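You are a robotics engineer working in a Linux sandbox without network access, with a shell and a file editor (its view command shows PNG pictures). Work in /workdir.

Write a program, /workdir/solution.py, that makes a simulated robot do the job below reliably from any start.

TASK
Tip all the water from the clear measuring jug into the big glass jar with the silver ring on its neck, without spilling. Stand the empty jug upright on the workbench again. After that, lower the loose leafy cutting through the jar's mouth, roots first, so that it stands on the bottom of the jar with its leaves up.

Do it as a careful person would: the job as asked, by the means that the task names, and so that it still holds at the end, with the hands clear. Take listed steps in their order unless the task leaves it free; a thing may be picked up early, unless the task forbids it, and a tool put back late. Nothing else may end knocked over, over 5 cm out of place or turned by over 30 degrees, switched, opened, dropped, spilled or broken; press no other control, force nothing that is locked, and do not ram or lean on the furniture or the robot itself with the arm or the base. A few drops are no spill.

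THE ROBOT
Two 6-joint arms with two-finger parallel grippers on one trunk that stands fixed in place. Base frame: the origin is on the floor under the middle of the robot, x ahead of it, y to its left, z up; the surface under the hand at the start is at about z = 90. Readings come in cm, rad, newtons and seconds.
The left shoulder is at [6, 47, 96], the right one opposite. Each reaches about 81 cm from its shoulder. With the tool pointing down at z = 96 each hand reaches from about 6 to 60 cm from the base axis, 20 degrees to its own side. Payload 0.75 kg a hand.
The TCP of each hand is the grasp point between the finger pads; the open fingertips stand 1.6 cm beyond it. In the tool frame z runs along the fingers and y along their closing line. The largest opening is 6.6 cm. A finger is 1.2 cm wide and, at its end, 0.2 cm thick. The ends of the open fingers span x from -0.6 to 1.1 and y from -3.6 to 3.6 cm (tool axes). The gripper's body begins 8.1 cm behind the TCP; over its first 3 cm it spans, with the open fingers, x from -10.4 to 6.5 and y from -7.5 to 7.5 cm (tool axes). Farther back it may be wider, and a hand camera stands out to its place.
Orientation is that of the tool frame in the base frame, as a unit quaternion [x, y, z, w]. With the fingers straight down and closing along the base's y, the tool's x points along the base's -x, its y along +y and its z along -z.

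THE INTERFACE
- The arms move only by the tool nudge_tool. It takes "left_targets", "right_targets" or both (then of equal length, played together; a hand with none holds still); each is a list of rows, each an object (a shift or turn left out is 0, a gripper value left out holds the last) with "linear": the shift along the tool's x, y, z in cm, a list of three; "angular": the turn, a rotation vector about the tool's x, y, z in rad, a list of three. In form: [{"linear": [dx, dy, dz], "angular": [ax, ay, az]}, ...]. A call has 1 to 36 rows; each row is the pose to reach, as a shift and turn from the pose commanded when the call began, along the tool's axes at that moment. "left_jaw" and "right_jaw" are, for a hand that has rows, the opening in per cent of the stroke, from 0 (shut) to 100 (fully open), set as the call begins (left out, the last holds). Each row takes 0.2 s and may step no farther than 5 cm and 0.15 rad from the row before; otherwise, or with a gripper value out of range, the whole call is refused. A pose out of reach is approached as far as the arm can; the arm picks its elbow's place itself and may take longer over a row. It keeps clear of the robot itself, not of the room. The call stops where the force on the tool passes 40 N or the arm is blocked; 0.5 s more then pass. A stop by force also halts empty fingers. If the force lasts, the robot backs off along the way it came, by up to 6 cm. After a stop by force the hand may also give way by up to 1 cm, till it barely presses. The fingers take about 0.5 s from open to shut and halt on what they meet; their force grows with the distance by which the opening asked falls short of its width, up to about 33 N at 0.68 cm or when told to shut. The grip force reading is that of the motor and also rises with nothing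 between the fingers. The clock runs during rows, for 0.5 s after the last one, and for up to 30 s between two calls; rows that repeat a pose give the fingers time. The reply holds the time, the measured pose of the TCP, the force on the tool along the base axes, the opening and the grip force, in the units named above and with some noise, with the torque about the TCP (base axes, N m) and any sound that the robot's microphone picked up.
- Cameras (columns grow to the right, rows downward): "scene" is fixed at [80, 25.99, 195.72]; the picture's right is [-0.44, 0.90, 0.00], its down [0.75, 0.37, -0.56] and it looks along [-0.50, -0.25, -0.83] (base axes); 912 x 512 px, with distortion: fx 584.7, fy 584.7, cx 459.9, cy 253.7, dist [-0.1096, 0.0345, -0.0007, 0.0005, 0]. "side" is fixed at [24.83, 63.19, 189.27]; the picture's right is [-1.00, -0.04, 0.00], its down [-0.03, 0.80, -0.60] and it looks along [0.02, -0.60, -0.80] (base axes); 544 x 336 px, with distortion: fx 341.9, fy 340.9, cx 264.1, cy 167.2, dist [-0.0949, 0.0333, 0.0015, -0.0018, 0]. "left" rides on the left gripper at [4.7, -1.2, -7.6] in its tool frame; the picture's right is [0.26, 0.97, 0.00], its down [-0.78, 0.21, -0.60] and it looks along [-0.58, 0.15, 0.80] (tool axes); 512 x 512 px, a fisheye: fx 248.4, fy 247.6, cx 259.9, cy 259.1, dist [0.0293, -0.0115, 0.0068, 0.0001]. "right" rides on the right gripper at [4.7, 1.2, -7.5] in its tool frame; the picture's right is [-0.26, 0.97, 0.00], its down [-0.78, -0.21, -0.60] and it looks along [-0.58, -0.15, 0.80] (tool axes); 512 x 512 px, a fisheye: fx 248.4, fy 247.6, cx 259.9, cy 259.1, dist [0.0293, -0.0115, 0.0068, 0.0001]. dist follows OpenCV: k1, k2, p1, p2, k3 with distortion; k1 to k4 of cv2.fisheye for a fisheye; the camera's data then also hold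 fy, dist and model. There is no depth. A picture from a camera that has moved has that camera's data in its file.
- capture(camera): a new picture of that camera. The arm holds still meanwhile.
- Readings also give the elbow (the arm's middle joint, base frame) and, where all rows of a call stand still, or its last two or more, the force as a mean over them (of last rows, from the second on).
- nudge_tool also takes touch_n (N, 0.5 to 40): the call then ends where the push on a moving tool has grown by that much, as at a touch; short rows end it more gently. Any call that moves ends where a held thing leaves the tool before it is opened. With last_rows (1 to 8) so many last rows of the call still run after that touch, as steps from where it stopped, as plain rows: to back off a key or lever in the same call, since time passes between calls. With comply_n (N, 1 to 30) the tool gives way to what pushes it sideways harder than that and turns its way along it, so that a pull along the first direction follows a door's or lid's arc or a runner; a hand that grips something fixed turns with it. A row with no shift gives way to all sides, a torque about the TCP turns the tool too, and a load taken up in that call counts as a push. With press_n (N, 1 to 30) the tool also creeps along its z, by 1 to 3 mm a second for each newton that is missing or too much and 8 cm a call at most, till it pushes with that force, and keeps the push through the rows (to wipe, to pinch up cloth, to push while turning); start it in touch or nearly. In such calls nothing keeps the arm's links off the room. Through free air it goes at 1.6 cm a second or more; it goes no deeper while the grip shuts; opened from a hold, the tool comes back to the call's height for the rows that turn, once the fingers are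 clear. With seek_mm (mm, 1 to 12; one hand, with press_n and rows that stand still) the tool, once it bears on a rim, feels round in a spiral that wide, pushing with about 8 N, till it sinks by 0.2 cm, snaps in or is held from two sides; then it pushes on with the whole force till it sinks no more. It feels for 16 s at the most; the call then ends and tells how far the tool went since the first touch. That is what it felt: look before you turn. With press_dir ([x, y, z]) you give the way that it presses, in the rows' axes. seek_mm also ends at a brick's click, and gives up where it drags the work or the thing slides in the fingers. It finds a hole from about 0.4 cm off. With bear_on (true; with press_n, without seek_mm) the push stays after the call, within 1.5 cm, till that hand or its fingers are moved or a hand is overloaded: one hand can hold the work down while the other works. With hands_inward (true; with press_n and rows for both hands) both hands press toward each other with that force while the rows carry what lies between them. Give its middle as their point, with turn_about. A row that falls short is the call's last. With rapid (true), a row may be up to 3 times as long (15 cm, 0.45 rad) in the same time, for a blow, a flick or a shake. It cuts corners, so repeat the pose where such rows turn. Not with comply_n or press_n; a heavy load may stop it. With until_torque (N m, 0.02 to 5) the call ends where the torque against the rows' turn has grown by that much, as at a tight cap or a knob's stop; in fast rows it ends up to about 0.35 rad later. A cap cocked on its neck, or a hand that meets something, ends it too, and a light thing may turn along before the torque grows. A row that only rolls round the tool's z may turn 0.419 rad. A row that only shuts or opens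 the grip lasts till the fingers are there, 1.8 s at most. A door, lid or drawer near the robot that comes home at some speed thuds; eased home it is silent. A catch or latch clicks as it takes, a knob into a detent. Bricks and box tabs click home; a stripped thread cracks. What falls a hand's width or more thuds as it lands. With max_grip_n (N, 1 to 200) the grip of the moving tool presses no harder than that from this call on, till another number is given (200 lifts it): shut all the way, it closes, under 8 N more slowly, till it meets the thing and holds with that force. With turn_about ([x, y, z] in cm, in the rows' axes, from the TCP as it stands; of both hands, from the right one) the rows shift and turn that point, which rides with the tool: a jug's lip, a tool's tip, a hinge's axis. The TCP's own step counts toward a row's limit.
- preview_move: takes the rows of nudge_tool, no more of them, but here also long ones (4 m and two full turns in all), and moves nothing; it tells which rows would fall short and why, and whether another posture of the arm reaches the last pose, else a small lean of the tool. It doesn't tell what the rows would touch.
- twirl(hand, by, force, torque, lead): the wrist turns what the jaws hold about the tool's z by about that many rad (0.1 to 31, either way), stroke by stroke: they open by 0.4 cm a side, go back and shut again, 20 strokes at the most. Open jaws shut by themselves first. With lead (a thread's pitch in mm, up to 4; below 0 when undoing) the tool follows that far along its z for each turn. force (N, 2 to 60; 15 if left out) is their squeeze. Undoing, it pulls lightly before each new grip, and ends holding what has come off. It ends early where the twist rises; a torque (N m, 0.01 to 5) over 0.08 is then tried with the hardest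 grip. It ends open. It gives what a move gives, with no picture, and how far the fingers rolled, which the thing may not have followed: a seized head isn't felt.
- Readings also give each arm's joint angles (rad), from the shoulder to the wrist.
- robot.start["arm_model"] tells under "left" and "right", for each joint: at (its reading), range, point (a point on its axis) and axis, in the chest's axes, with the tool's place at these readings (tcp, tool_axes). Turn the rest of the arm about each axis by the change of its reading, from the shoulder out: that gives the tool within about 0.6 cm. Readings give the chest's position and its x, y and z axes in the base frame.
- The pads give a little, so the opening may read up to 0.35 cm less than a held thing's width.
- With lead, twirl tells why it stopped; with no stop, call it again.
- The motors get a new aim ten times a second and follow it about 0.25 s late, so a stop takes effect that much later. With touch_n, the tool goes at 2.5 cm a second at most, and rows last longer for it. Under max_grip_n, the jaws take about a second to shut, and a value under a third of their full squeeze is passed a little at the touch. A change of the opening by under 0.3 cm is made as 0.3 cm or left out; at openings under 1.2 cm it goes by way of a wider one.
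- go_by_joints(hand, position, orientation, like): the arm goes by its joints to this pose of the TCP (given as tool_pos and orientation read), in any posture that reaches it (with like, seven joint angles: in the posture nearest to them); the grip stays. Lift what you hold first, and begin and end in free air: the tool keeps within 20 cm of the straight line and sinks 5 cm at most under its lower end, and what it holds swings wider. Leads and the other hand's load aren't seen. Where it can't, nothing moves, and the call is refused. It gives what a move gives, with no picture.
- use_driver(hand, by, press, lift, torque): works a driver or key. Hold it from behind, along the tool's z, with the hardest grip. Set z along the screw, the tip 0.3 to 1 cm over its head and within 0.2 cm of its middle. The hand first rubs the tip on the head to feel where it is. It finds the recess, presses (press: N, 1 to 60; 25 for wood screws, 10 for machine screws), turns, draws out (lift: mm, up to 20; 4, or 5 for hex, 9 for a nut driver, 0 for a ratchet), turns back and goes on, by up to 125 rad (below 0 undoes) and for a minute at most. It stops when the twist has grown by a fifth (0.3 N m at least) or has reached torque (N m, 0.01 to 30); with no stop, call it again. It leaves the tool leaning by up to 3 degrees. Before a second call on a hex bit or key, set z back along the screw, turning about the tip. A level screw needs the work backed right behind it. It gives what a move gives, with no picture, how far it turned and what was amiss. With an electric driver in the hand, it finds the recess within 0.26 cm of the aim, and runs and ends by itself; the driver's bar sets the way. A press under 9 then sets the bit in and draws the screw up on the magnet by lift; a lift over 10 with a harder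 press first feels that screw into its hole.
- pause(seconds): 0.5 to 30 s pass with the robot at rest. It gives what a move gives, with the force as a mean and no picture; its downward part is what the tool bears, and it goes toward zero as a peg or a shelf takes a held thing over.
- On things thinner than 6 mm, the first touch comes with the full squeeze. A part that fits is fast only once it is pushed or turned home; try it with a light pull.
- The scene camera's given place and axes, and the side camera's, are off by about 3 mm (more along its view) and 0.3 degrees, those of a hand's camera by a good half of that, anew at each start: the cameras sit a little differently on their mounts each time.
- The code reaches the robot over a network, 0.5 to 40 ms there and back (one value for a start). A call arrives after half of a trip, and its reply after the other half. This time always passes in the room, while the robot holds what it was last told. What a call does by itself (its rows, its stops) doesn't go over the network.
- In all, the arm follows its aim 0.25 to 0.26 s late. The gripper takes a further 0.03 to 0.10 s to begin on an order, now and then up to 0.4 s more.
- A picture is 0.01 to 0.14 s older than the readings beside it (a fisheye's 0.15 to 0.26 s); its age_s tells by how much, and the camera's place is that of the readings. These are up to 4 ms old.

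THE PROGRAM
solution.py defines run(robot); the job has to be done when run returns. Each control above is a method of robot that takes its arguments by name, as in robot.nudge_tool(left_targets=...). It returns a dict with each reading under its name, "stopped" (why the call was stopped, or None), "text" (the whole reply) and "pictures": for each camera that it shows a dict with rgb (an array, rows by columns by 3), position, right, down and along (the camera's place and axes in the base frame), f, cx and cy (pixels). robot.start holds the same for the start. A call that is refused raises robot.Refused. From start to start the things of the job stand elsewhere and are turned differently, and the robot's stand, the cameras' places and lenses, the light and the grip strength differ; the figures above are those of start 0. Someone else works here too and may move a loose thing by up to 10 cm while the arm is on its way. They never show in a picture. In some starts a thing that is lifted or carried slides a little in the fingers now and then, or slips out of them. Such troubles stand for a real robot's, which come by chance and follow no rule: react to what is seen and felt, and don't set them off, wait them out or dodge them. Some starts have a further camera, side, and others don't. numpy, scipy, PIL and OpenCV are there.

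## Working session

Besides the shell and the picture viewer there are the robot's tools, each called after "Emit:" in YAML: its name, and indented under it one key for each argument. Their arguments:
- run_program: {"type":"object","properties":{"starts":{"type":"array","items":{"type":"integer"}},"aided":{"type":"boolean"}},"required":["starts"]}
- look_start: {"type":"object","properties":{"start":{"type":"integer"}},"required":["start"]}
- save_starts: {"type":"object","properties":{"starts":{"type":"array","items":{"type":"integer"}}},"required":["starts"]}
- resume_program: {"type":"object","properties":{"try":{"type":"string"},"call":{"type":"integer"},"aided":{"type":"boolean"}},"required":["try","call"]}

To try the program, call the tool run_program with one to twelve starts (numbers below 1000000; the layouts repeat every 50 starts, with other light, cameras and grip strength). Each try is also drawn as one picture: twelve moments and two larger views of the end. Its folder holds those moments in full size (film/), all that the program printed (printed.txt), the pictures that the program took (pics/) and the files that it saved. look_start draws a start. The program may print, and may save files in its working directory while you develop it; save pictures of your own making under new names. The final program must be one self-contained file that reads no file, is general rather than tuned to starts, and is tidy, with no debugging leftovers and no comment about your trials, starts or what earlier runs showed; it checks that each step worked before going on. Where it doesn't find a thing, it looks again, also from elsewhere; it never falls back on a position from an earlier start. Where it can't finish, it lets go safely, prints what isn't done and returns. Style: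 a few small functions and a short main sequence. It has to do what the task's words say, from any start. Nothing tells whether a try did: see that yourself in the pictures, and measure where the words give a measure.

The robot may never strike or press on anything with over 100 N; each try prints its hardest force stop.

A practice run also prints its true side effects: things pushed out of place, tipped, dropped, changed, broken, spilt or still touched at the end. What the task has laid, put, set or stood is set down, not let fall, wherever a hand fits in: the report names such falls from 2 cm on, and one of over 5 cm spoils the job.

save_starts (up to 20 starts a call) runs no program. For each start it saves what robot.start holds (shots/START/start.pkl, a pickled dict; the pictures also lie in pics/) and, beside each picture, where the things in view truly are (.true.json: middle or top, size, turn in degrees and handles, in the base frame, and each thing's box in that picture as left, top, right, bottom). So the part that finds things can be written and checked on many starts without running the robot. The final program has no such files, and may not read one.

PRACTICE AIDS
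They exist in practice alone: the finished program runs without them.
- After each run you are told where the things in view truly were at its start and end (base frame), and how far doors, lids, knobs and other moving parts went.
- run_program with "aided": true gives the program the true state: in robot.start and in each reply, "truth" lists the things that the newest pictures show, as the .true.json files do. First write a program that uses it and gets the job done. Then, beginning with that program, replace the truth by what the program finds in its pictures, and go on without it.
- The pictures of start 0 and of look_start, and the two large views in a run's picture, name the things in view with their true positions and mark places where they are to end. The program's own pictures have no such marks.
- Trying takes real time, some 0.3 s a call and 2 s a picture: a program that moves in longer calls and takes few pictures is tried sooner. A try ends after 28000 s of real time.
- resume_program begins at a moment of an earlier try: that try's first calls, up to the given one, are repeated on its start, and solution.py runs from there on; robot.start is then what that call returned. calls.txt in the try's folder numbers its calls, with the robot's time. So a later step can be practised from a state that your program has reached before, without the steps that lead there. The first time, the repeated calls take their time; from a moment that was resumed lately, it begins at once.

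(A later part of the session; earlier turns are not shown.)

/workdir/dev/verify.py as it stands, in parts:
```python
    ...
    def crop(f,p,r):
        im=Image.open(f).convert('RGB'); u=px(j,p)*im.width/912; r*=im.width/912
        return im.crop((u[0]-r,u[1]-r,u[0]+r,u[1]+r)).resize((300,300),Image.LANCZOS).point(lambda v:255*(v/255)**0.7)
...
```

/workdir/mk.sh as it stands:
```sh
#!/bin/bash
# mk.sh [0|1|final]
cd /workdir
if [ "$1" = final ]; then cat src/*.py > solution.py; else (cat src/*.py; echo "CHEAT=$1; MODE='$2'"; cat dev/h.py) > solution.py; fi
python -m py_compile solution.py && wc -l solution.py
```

View /workdir/pics/v1.png

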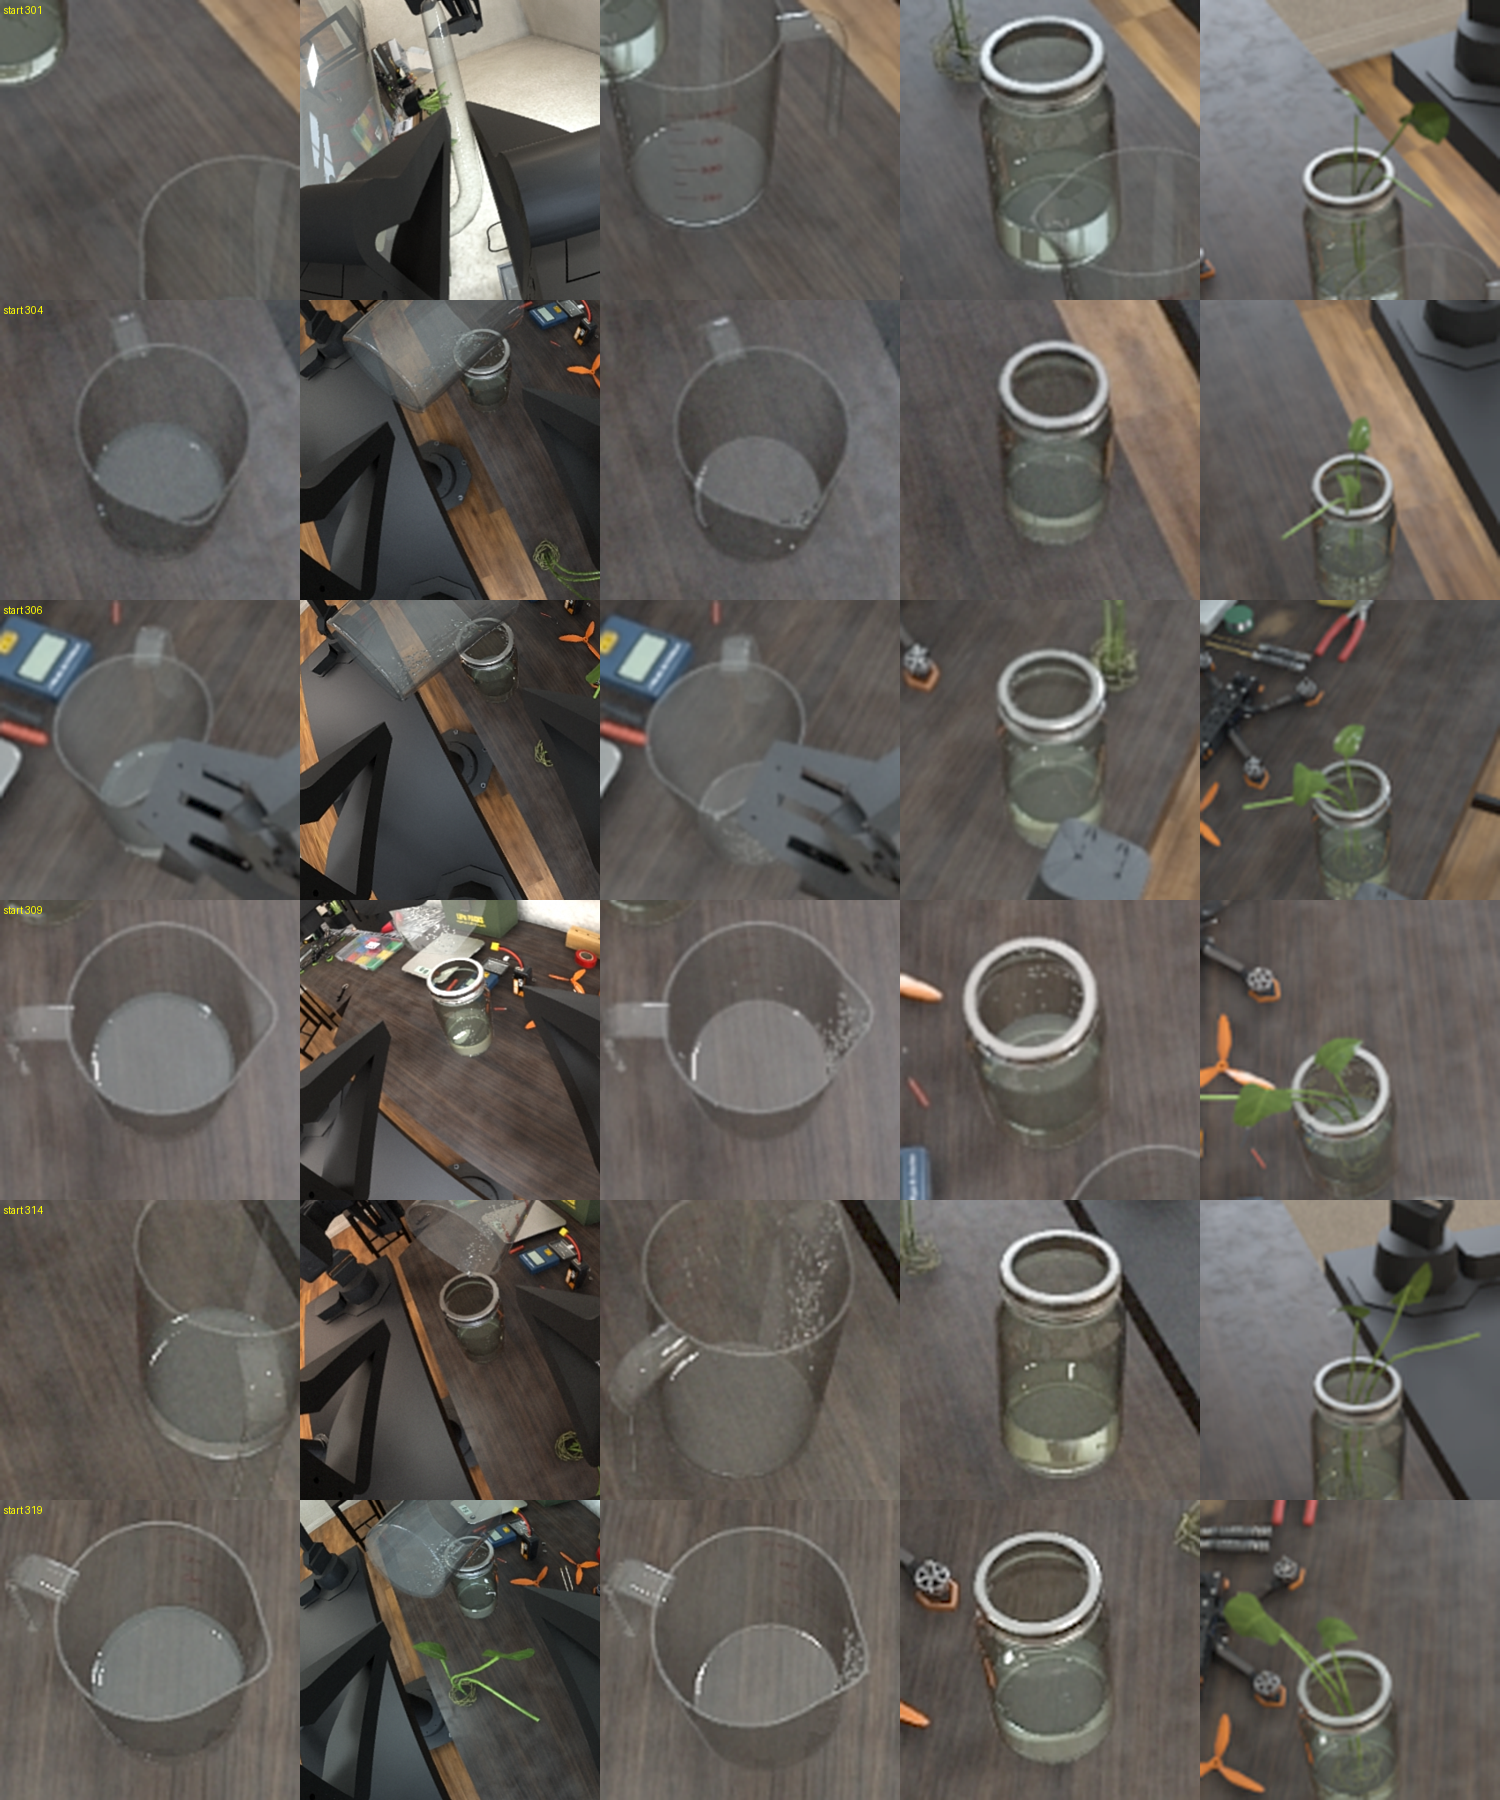

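View /workdir/pics/v2.png

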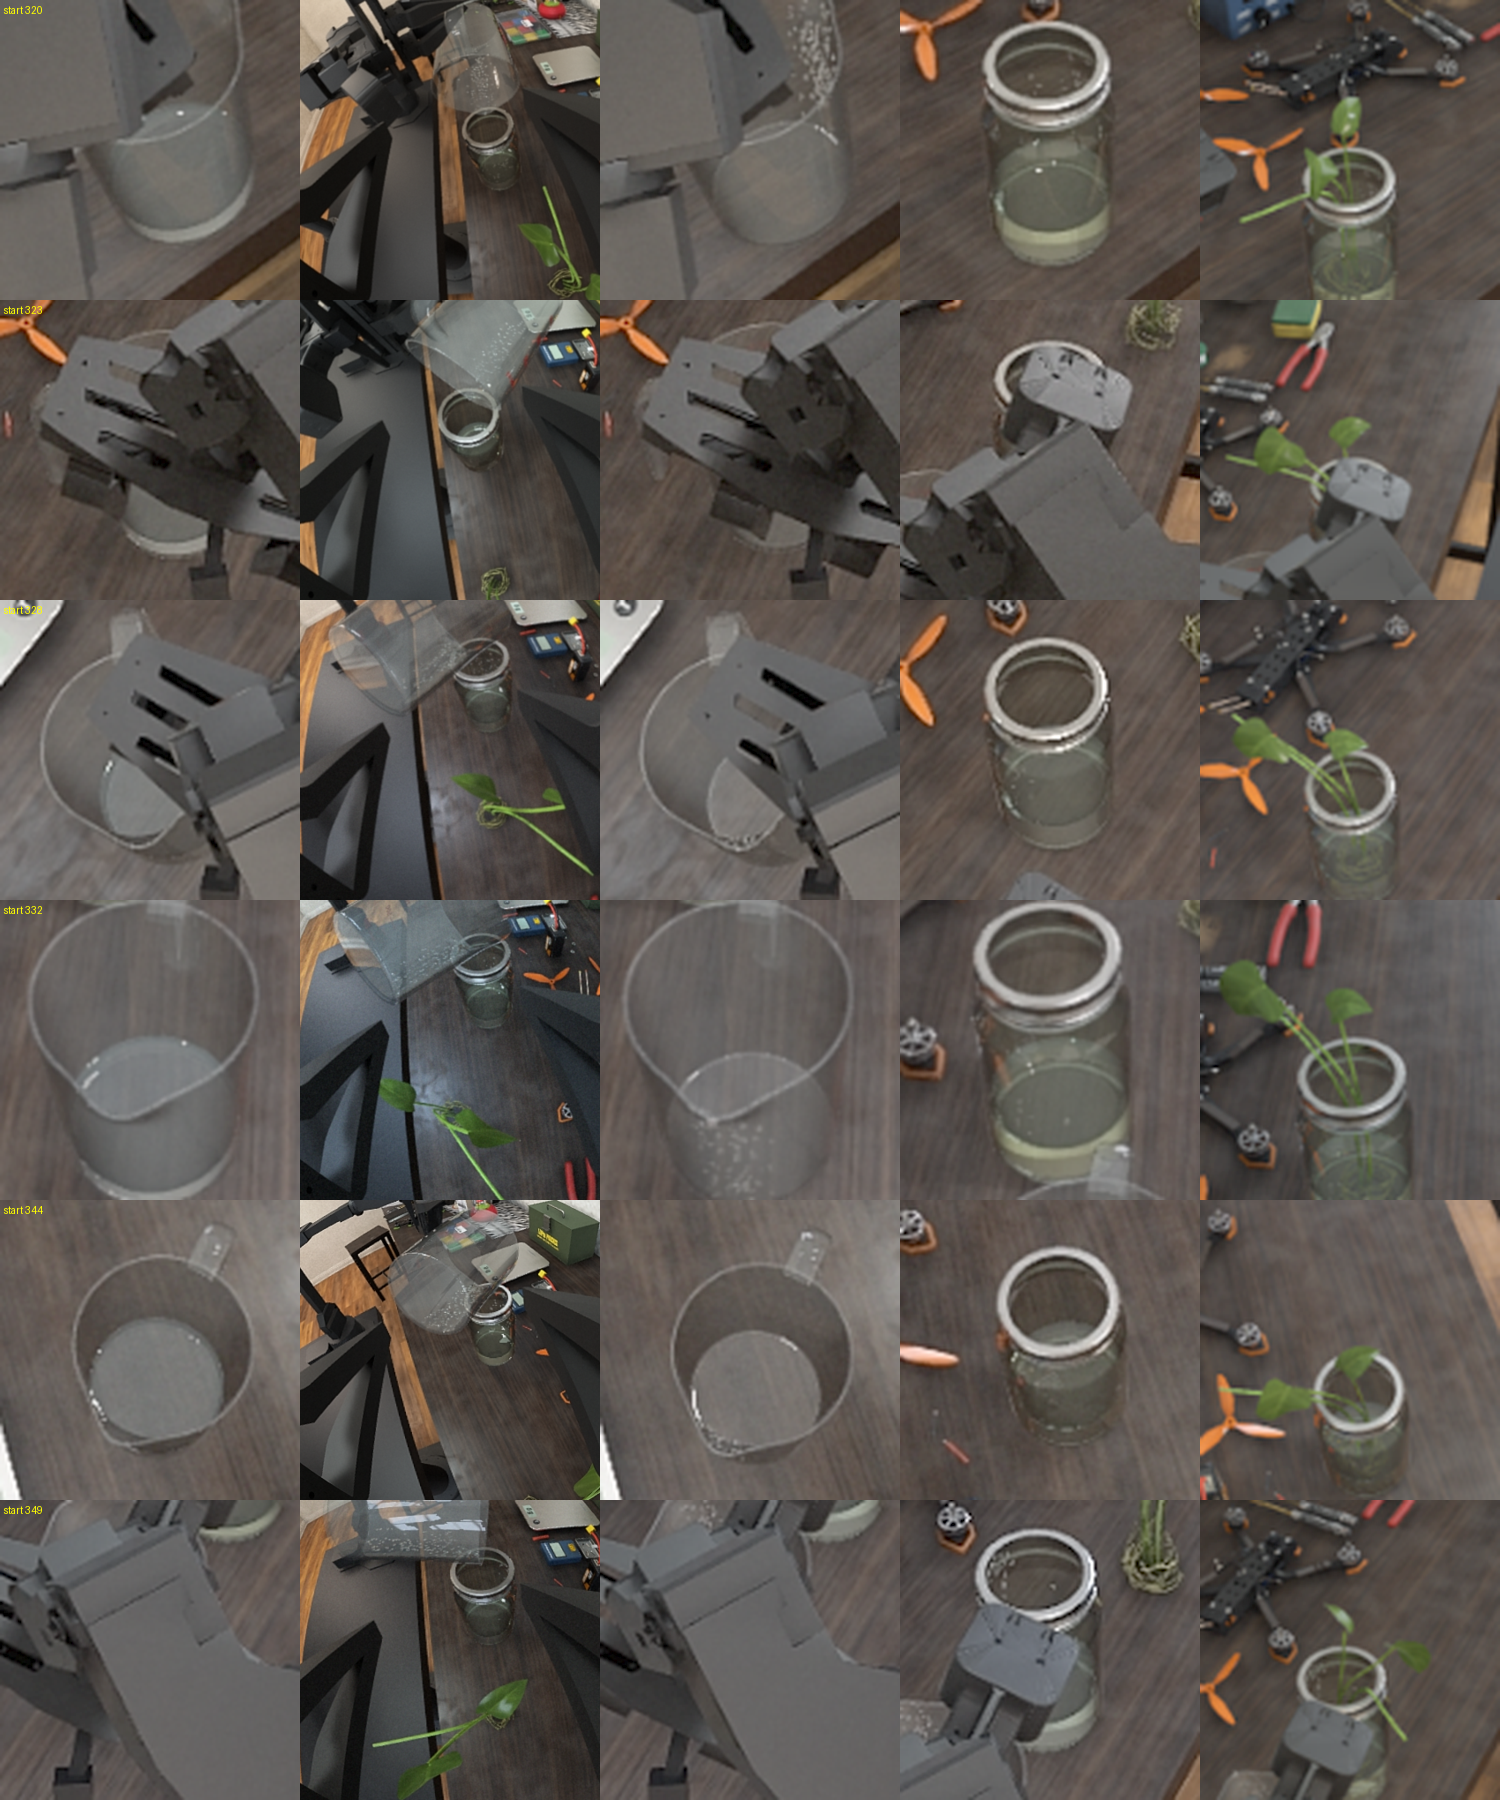

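```bash
cd /workdir && head -5 runs/049_start306/calls.txt | cut -c1-200; for s in 306 314 323; do echo $s; awk '/^[0-9]/{k=substr($4,1,1); if(k=="c")next; if(k=="p"){printf "|%s:",$1} else printf "%s",k}END{print ""}' runs/049_start$s/calls.txt; done; ls runs/049_start306/pics/*_scene.png | wc -l
```

```text
1 1.8 s nudge_tool
2 3.5 s nudge_tool
3 7.0 s nudge_tool
4 10.5 s nudge_tool
5 11.6 s pause
306
nnnn|5:nn|11:n|16:n|21:nnn|28:nnnnn|37:nnn|44:n|49:n|54:nnn|61:nnn|68:n|73:nnn|80:nnn|87:nnnnnnnnn|100:|104:nnnnnnn|112:nnnnnnnnnnnnnnnnnnnnnnnnnn|142:|146:nn|152:n|157:n|162:nn|168:nnnn|176:nnn|183:n|188:n|193:|197:nnn|204:nnn|211:nn|217:n|222:nnn|229:nnn|236:nn|242:n|247:nnn|254:nnn|261:nn|267:n|272:nnn|279:nnn|286:nn|292:n|297:nnn|304:nnn|311:nn|317:n|322:n|327:nnnnnnnnnnnnnnnnnn|349:nnn
314
nnnn|5:nn|11:nn|17:n|22:nn|28:nnn|35:nnn|42:nnnnnnnnn|55:nnn|62:nn|68:nn|74:n|79:nn|85:nnnn|93:nnn|100:n|105:n|110:nnn|117:nnn|124:nnn|131:n|136:nnn|143:nnnnnnnnn|156:|160:nnnnnnn|168:nnnnnnnnnnnnnnnnnnnn|192:|196:nn|202:nn|208:n|213:nn|219:nnn|226:nn|232:n|237:n|242:|246:nnn|253:nnn|260:nn|266:n|271:n|276:nnnnnnnnnnnnnnnnnnnnn|301:nn
323
nnnn|5:nn|11:nn|17:nnn|24:n|29:n|34:nn|40:nn|46:nn|52:nn|58:nnnn|66:nnn|73:n|78:n|83:nnn|90:nnn|97:nnn|104:nnn|111:nnnnnnnnn|124:|128:nnnnnnn|136:nnnnnnnnnnnnnnnnnn|158:|162:nn|168:n|173:n|178:nn|184:nnnn|192:nnn|199:n|204:n|209:|213:nnn|220:nnn|227:nn|233:n|238:n|243:nnnnnnnnnnnnnnnnn|264:nnnn
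50
```

```bash
cd /workdir && python - <<'E'
import glob,json,numpy as np
from PIL import Image,ImageDraw
d='runs/049_start306'
def pics(c): return sorted(glob.glob(f'{d}/pics/*_{c}.png'),key=lambda f:int(f.split('/')[-1].split('_')[0]))
def px(j,p):
    q=np.array([j['right'],j['down'],j['along']])@(np.array(p)-j['position'])
    if j.get('model')=='fisheye': r=np.hypot(*q[:2]); return q[:2]/r*np.arctan2(r,q[2])*j['f']+[j['cx'],j['cy']]
    x=q[:2]/q[2]; return x*(1+j['dist'][0]*x@x)*j['f']+[j['cx'],j['cy']]
idx=[int(l.split()[0]) for l in open(d+'/calls.txt') if l[0].isdigit() and l.split()[3]=='capture'][::3]
sheet=Image.new('RGB',(1500,600))
for k,n in enumerate([194,212,237,287,312]):
    i=idx.index(n)+1
    for r,(c,R) in enumerate((('scene',75),('left',120))):
        f=pics(c)[i]; j=json.load(open(f[:-3]+'json')); u=px(j,[36.7,-2.8,115])
        im=Image.open(f).convert('RGB').crop((u[0]-R,u[1]-R,u[0]+R,u[1]+R)).resize((300,300),Image.LANCZOS).point(lambda v:255*(v/255)**.7)
        ImageDraw.Draw(im).text((3,3),f'{n} {c} {np.round(j["position"])}',fill='yellow'); sheet.paste(im,(300*k,300*r))
sheet.save('pics/a.png')
E
```

```text
(no output)
```

View /workdir/pics/a.png

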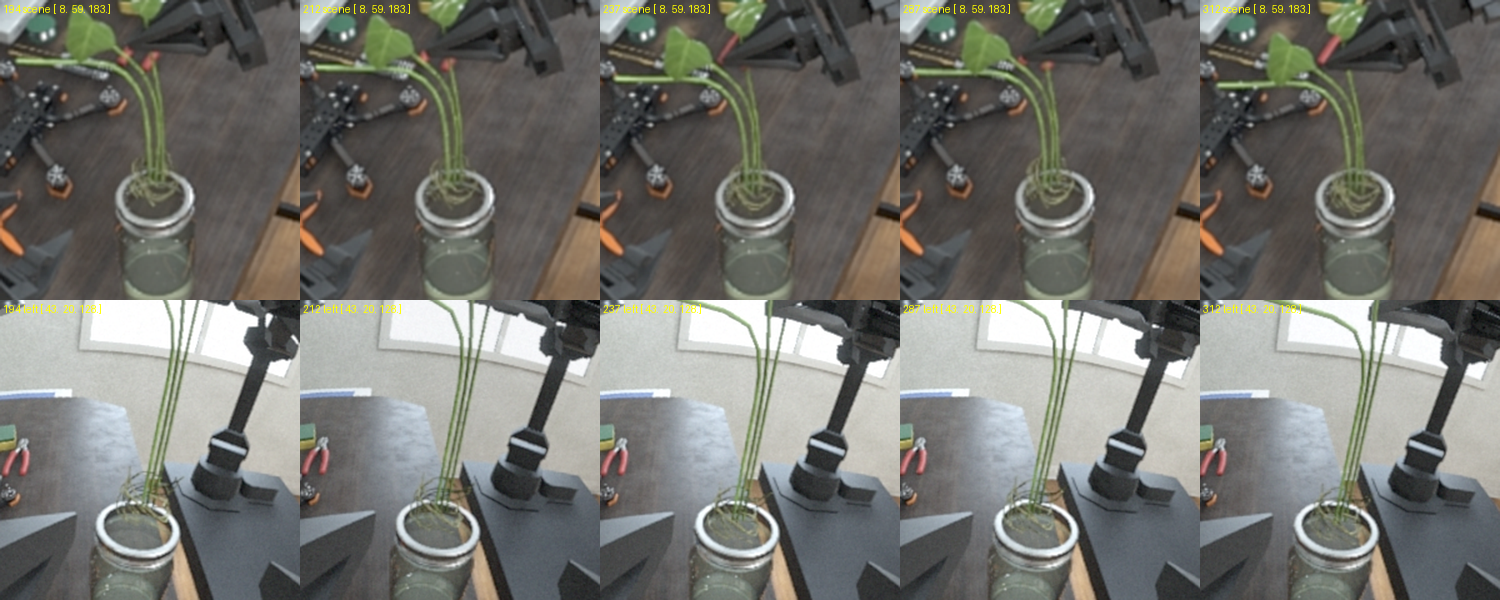

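```bash
cd /workdir && ./mk.sh 0 plant
```

```text
1380 solution.py
```

Emit:
run_program:
  starts: [306,256]
  aided: true

```text
start 306: the program ran to its end; ended at 169 s after 118 calls; force stops 0; side effects: none; picture: runs/050_start306/film.png
truly, at the start (base frame, cm): measuring jug middle [44.2, 21.7, 97.2], turned -69.0 degrees; big mason jar middle [36.7, -2.8, 98.7], turned 142.0 degrees; workbench top top [63.5, -23.0, 90.0], turned -90.0 degrees; pothos cutting middle [42.9, -19.8, 103.9], turned 170.0 degrees; mason jar top [36.7, -2.8, 90.4], turned 142.0 degrees; bottle opener middle [40.5, 55.4, 90.6], turned -146.0 degrees; key ring middle [43.7, 57.5, 90.3], turned to -0.5 degrees (shut -5.0, open 150.0); case clip middle [52.8, 57.1, 91.3], turned to -0.0 degrees (shut 0.0, open 90.0); pliers middle [56.4, -49.1, 90.8], turned -90.0 degrees; 4 mm heat-shrink tube middle [55.8, 52.6, 90.7], turned -90.0 degrees; 4 mm heat-shrink tube middle [56.0, 53.1, 90.7], turned -90.0 degrees; 4 mm heat-shrink tube middle [56.1, 53.5, 90.7], turned -90.0 degrees; 4 mm heat-shrink tube middle [56.0, 53.9, 90.7], turned -90.0 degrees; 4 mm heat-shrink tube middle [56.1, 54.3, 90.7], turned -90.0 degrees; 4 mm heat-shrink tube middle [56.0, 54.7, 90.7], turned -90.0 degrees; 4 mm heat-shrink tube middle [55.9, 55.1, 90.7], turned -89.0 degrees
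truly, at the end (base frame, cm): measuring jug middle [44.2, 21.7, 97.2], turned -69.0 degrees; big mason jar middle [36.7, -2.8, 98.7], turned 142.0 degrees; workbench top top [63.5, -23.0, 90.0], turned -90.0 degrees; pothos cutting middle [40.4, 0.9, 104.3], turned -152.0 degrees; mason jar top [36.7, -2.8, 90.4], turned 142.0 degrees; jar ring middle [36.7, -2.8, 106.6], turned 142.0 degrees; bottle opener middle [40.5, 55.4, 90.6], turned -146.0 degrees; key ring middle [43.7, 57.5, 90.3], turned to -0.5 degrees (shut -5.0, open 150.0)
truly, parts that move: key ring turns from -5 (shut) to 150 (open) degrees: -0.5 at the start, -0.5 to -0.5 on the way, -0.5 at the end; case clip turns from 0 (shut) to 90 (open) degrees: -0 at the start, -0 to -0 on the way, -0 at the end; second drone motor turns from 0 (shut) to 360 (open) degrees: -0 at the start, -0 to -0 on the way, -0 at the end; second drone motor turns from 0 (shut) to 360 (open) degrees: -0 at the start, -0 to -0 on the way, -0 at the end; second drone motor turns from 0 (shut) to 360 (open) degrees: -0 at the start, -0 to -0 on the way, -0 at the end; kitchen scale tare button slides from 0 (shut) to 2 (open) mm: -0 at the start, -0 to -0 on the way, -0 at the end

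start 256: the program ran to its end; ended at 171 s after 118 calls; force stops 0; side effects: none; picture: runs/050_start256/film.png
truly, at the start (base frame, cm): measuring jug middle [44.2, 21.7, 97.2], turned -69.0 degrees; big mason jar middle [36.7, -2.8, 98.7], turned 142.0 degrees; workbench top top [63.5, -23.0, 90.0], turned -90.0 degrees; pothos cutting middle [42.9, -19.8, 103.9], turned 170.0 degrees; mason jar top [36.7, -2.8, 90.4], turned 142.0 degrees; bottle opener middle [40.5, 55.4, 90.6], turned -146.0 degrees; case clip middle [52.8, 57.1, 91.3], turned to -0.0 degrees (shut 0.0, open 90.0); pliers middle [56.4, -49.1, 90.8], turned -90.0 degrees; second drone motor middle [56.7, -31.2, 91.9], turned to -0.0 degrees (shut 0.0, open 360.0); 9 mm heat-shrink tube middle [61.2, 52.9, 90.6], turned -90.0 degrees; 9 mm heat-shrink tube middle [61.1, 53.9, 90.6], turned -90.0 degrees; 9 mm heat-shrink tube middle [61.1, 54.9, 90.6], turned -90.0 degrees; 9 mm heat-shrink tube middle [61.2, 55.9, 90.6], turned -90.0 degrees; 9 mm heat-shrink tube middle [61.2, 56.9, 90.6], turned -90.0 degrees; 9 mm heat-shrink tube middle [61.2, 57.9, 90.6], turned -90.0 degrees; 9 mm heat-shrink tube middle [61.1, 59.6, 90.6], turned -90.0 degrees
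truly, at the end (base frame, cm): measuring jug middle [44.2, 21.7, 97.2], turned -69.0 degrees; big mason jar middle [36.7, -2.8, 98.7], turned 142.0 degrees; workbench top top [63.5, -23.0, 90.0], turned -90.0 degrees; pothos cutting middle [40.5, 0.1, 104.3], turned -160.0 degrees; mason jar top [36.7, -2.8, 90.4], turned 142.0 degrees; jar ring middle [36.7, -2.8, 106.6], turned 142.0 degrees; bottle opener middle [40.5, 55.4, 90.6], turned -146.0 degrees
truly, parts that move: case clip turns from 0 (shut) to 90 (open) degrees: -0 at the start, -0 to -0 on the way, -0 at the end; second drone motor turns from 0 (shut) to 360 (open) degrees: -0 at the start, -0 to -0 on the way, -0 at the end; key ring turns from -5 (shut) to 150 (open) degrees: -0.5 at the start, -0.5 to -0.5 on the way, -0.5 at the end; second drone motor turns from 0 (shut) to 360 (open) degrees: -0 at the start, -0 to -0 on the way, -0 at the end; second drone motor turns from 0 (shut) to 360 (open) degrees: -0 at the start, -0 to -0 on the way, -0 at the end
```

```bash
cd /workdir && cp final_v3.py solution.py; for s in 306 256; do grep -E 'plant jar|!!' runs/050_start$s/log.txt | sed -E 's/ ev [0-9.]+//; s/ w 0.*//' | cut -c1-230 | head -24; echo; done
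```

```text
10 n63 t109 plant jar/s:0.89*1.0 jar/l:0.81*1.0 cut/s:0.92*1.0 cut/l:0.80*0.8 cut/r:0.98*0.4 | tilt 1 true [-0.43  0.11 19.91] err [-0.1   0.34 -0.01] was [0.02 0.38 0.01] rot [ 0.  0. -1.]
11 n70 t114 plant jar/s:0.93*1.0 jar/l:0.76*1.0 cut/s:0.94*1.0 cut/l:0.85*0.8 cut/r:0.96*0.4 | tilt 1 true [ 0.32 -0.32 18.29] err [-0.09  0.38 -0.01] was [-0.04  0.43  0.05] rot [-0.  0. -1.]
12 n77 t120 plant jar/s:0.93*1.0 jar/l:0.76*1.0 cut/s:0.93*1.0 cut/l:0.89*0.9 cut/r:0.95*0.4 | tilt 1 true [ 0.52 -0.26 18.12] err [-0.14  0.21 -0.05] was [-0.17  0.22 -0.02] rot [-0. -0. -0.]
13 n83 t124 plant jar/s:0.98*1.0 jar/l:0.79*1.0 cut/s:0.92*1.0 cut/l:0.93*0.9 cut/r:0.97*0.4 | tilt 1 true [ 0.36 -0.14 16.42] err [-0.11  0.15 -0.05] was [-0.11  0.04 -0.09] rot [ 1. -0. -1.]
14 n88 t128 plant jar/s:0.98*1.0 jar/l:0.89*1.0 cut/s:0.94*1.0 cut/l:0.90*1.0 cut/r:0.97*0.4 | tilt 0 true [ 0.51 -0.47 13.6 ] err [ 0.01  0.31 -0.09] was [-0.18  0.28 -0.18] rot [ 0.  0. -1.]
15 n93 t132 plant jar/s:1.00*1.0 jar/l:0.85*1.0 jar/r:0.00*0.2 cut/s:0.78*1.0 cut/l:0.70*1.0 cut/r:1.00*0.4 | tilt 1 true [ 0.8  -0.44  7.42] err [ 0.04  0.35 -0.09] was [-0.6   0.27 -0.49] rot [-0.  1. -1.]
  !! moved 104 pothos cutting [40.4, 0.9, 104.6] -153.0 -> [40.4, 0.9, 104.3] -152.0 tilt 0
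16 n115 t156 plant jar/s:0.99*1.0 jar/l:0.72*1.0 jar/r:0.54*0.8 cut/s:0.68*1.0 cut/l:0.52*0.9 cut/r:0.67*0.6 | err [ 0.78 -0.38 -0.35 -2.02] jar [-0.8  -0.03] b [ 0.2  0.2 -0.8 -0.9  2.1  2.9] [ 0.2 -1.7 -0.4  4.5  1.8  8.7]

10 n64 t112 plant jar/s:0.98*1.0 jar/l:0.97*1.0 cut/s:0.83*1.0 cut/l:0.94*0.7 cut/r:0.98*0.4 | tilt 1 true [-0.2  -0.42 19.68] err [0.  0.1 0.1] was [0.07 0.06 0.11] rot [ 1.  0. -2.]
11 n71 t118 plant jar/s:0.95*1.0 jar/l:0.94*1.0 cut/s:0.86*1.0 cut/l:0.99*0.7 cut/r:0.96*0.4 | tilt 1 true [ 0.68 -0.2  19.14] err [-0.21  0.16  0.1 ] was [-0.23  0.11  0.13] rot [-0. -1. -1.]
12 n78 t122 plant jar/s:1.00*1.0 jar/l:1.00*1.0 cut/s:0.91*1.0 cut/l:0.99*0.8 cut/r:0.93*0.4 | tilt 1 true [ 0.25 -0.24 17.38] err [-0.03  0.18 -0.17] was [-0.08  0.13  0.01] rot [-0.  0. -1.]
13 n84 t127 plant jar/s:1.00*1.0 jar/l:0.98*1.0 cut/s:0.89*1.0 cut/l:0.97*0.8 cut/r:0.95*0.4 | tilt 1 true [ 0.28  0.08 16.63] err [-0.01 -0.02 -0.03] was [-0.06 -0.1  -0.09] rot [ 0. -0. -0.]
14 n89 t130 plant jar/s:1.00*1.0 jar/l:1.00*1.0 cut/s:0.88*1.0 cut/l:0.97*0.9 cut/r:0.98*0.4 | tilt 0 true [ 0.47 -0.26 13.7 ] err [-0.06  0.04 -0.23] was [-0.07  0.05 -0.23] rot [-0.  0. -0.]
15 n94 t135 plant jar/s:1.00*1.0 jar/l:1.00*1.0 jar/r:0.24*0.2 cut/s:0.74*0.9 cut/l:0.86*1.0 cut/r:0.97*0.4 | tilt 1 true [ 0.88 -0.24  7.52] err [ 0.08  0.17 -0.17] was [-0.49  0.11 -0.49] rot [-0.  1. -0.]
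  !! moved 105 pothos cutting [40.7, 1.1, 104.8] -156.0 -> [40.5, 0.1, 104.3] -160.0 tilt 0
16 n116 t159 plant jar/s:0.84*1.0 jar/l:0.97*1.0 jar/r:0.54*0.8 cut/s:0.72*1.0 cut/l:0.64*1.0 cut/r:0.69*0.6 | err [ 0.19 -0.42 -0.36 -1.41] jar [-0.34  0.3 ] b [-0.4 -0.2 -0.1 -0.3 -2.3  0.9] [ 0.1 -1.8  0.1  4.2  1.9  8.4]
```

```bash
cd /workdir && cmp solution.py final_v3.py && python - <<'E'
import glob,json,numpy as np
from PIL import Image,ImageDraw
def px(j,p):
    q=np.array([j['right'],j['down'],j['along']])@(np.array(p)-j['position'])
    x=q[:2]/q[2]; return x*(1+j['dist'][0]*x@x)*j['f']+[j['cx'],j['cy']]
sheet=Image.new('RGB',(1500,900))
for row,(s,calls,p) in enumerate([(314,[6,36,43,56,63],[33,36,99]),(323,[6,12,18,25,35],[36.9,15.6,99])]):
    d=f'runs/049_start{s}'
    def pics(c): return sorted(glob.glob(f'{d}/pics/*_{c}.png'),key=lambda f:int(f.split('/')[-1].split('_')[0]))
    idx=[int(l.split()[0]) for l in open(d+'/calls.txt') if l[0].isdigit() and l.split()[3]=='capture'][::3]
    for k,n in enumerate(calls):
        i=idx.index(n)+1; f=pics('scene')[i]; j=json.load(open(f[:-3]+'json')); u=px(j,p); R=90
        im=Image.open(f).convert('RGB').crop((u[0]-R,u[1]-R,u[0]+R,u[1]+R)).resize((300,300),Image.LANCZOS).point(lambda v:255*(v/255)**.7)
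        ImageDraw.Draw(im).text((3,3),f'{s} call {n}',fill='yellow'); sheet.paste(im,(300*k,300*row))
        if s==323: sheet.paste(Image.open(pics('left')[i]).convert('RGB').resize((300,300)),(300*k,600))
sheet.save('pics/a.png')
E
sed -n '44,56p' runs/049_start314/calls.txt | cut -c1-150
```

```text
44 84.0 s capture
45 84.0 s capture
46 87.9 s nudge_tool
47 89.8 s nudge_tool
48 90.9 s nudge_tool
49 92.0 s nudge_tool
50 93.1 s nudge_tool
51 94.2 s nudge_tool
52 95.4 s nudge_tool
53 96.5 s nudge_tool
54 97.8 s nudge_tool
55 98.8 s pause
56 98.8 s capture
```

View /workdir/pics/a.png

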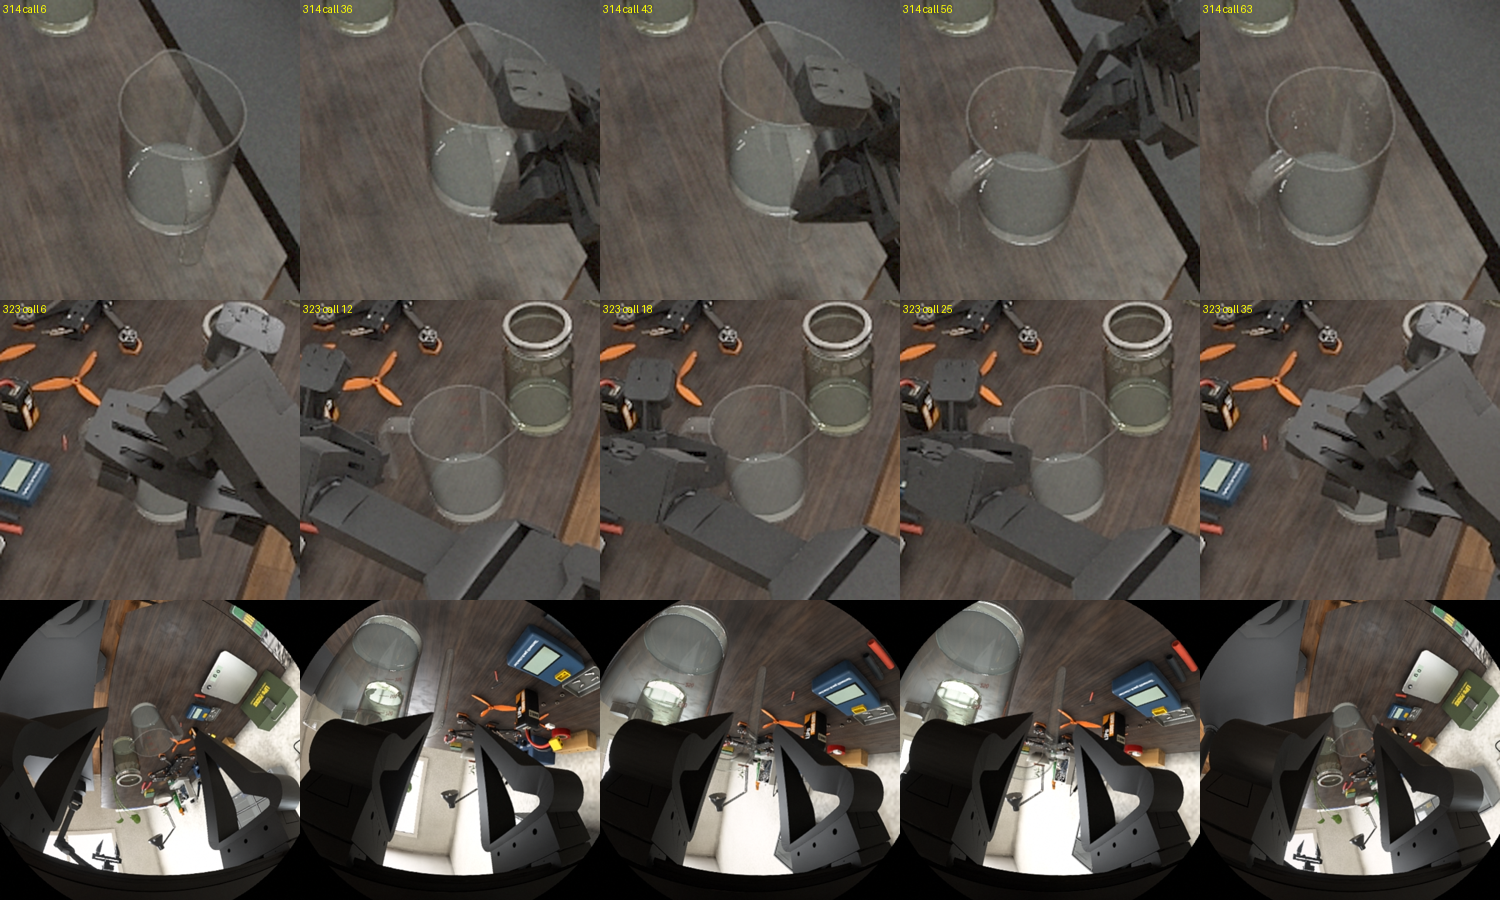

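```bash
cd /workdir && cmp solution.py final_v3.py
```

```text
(no output)
```

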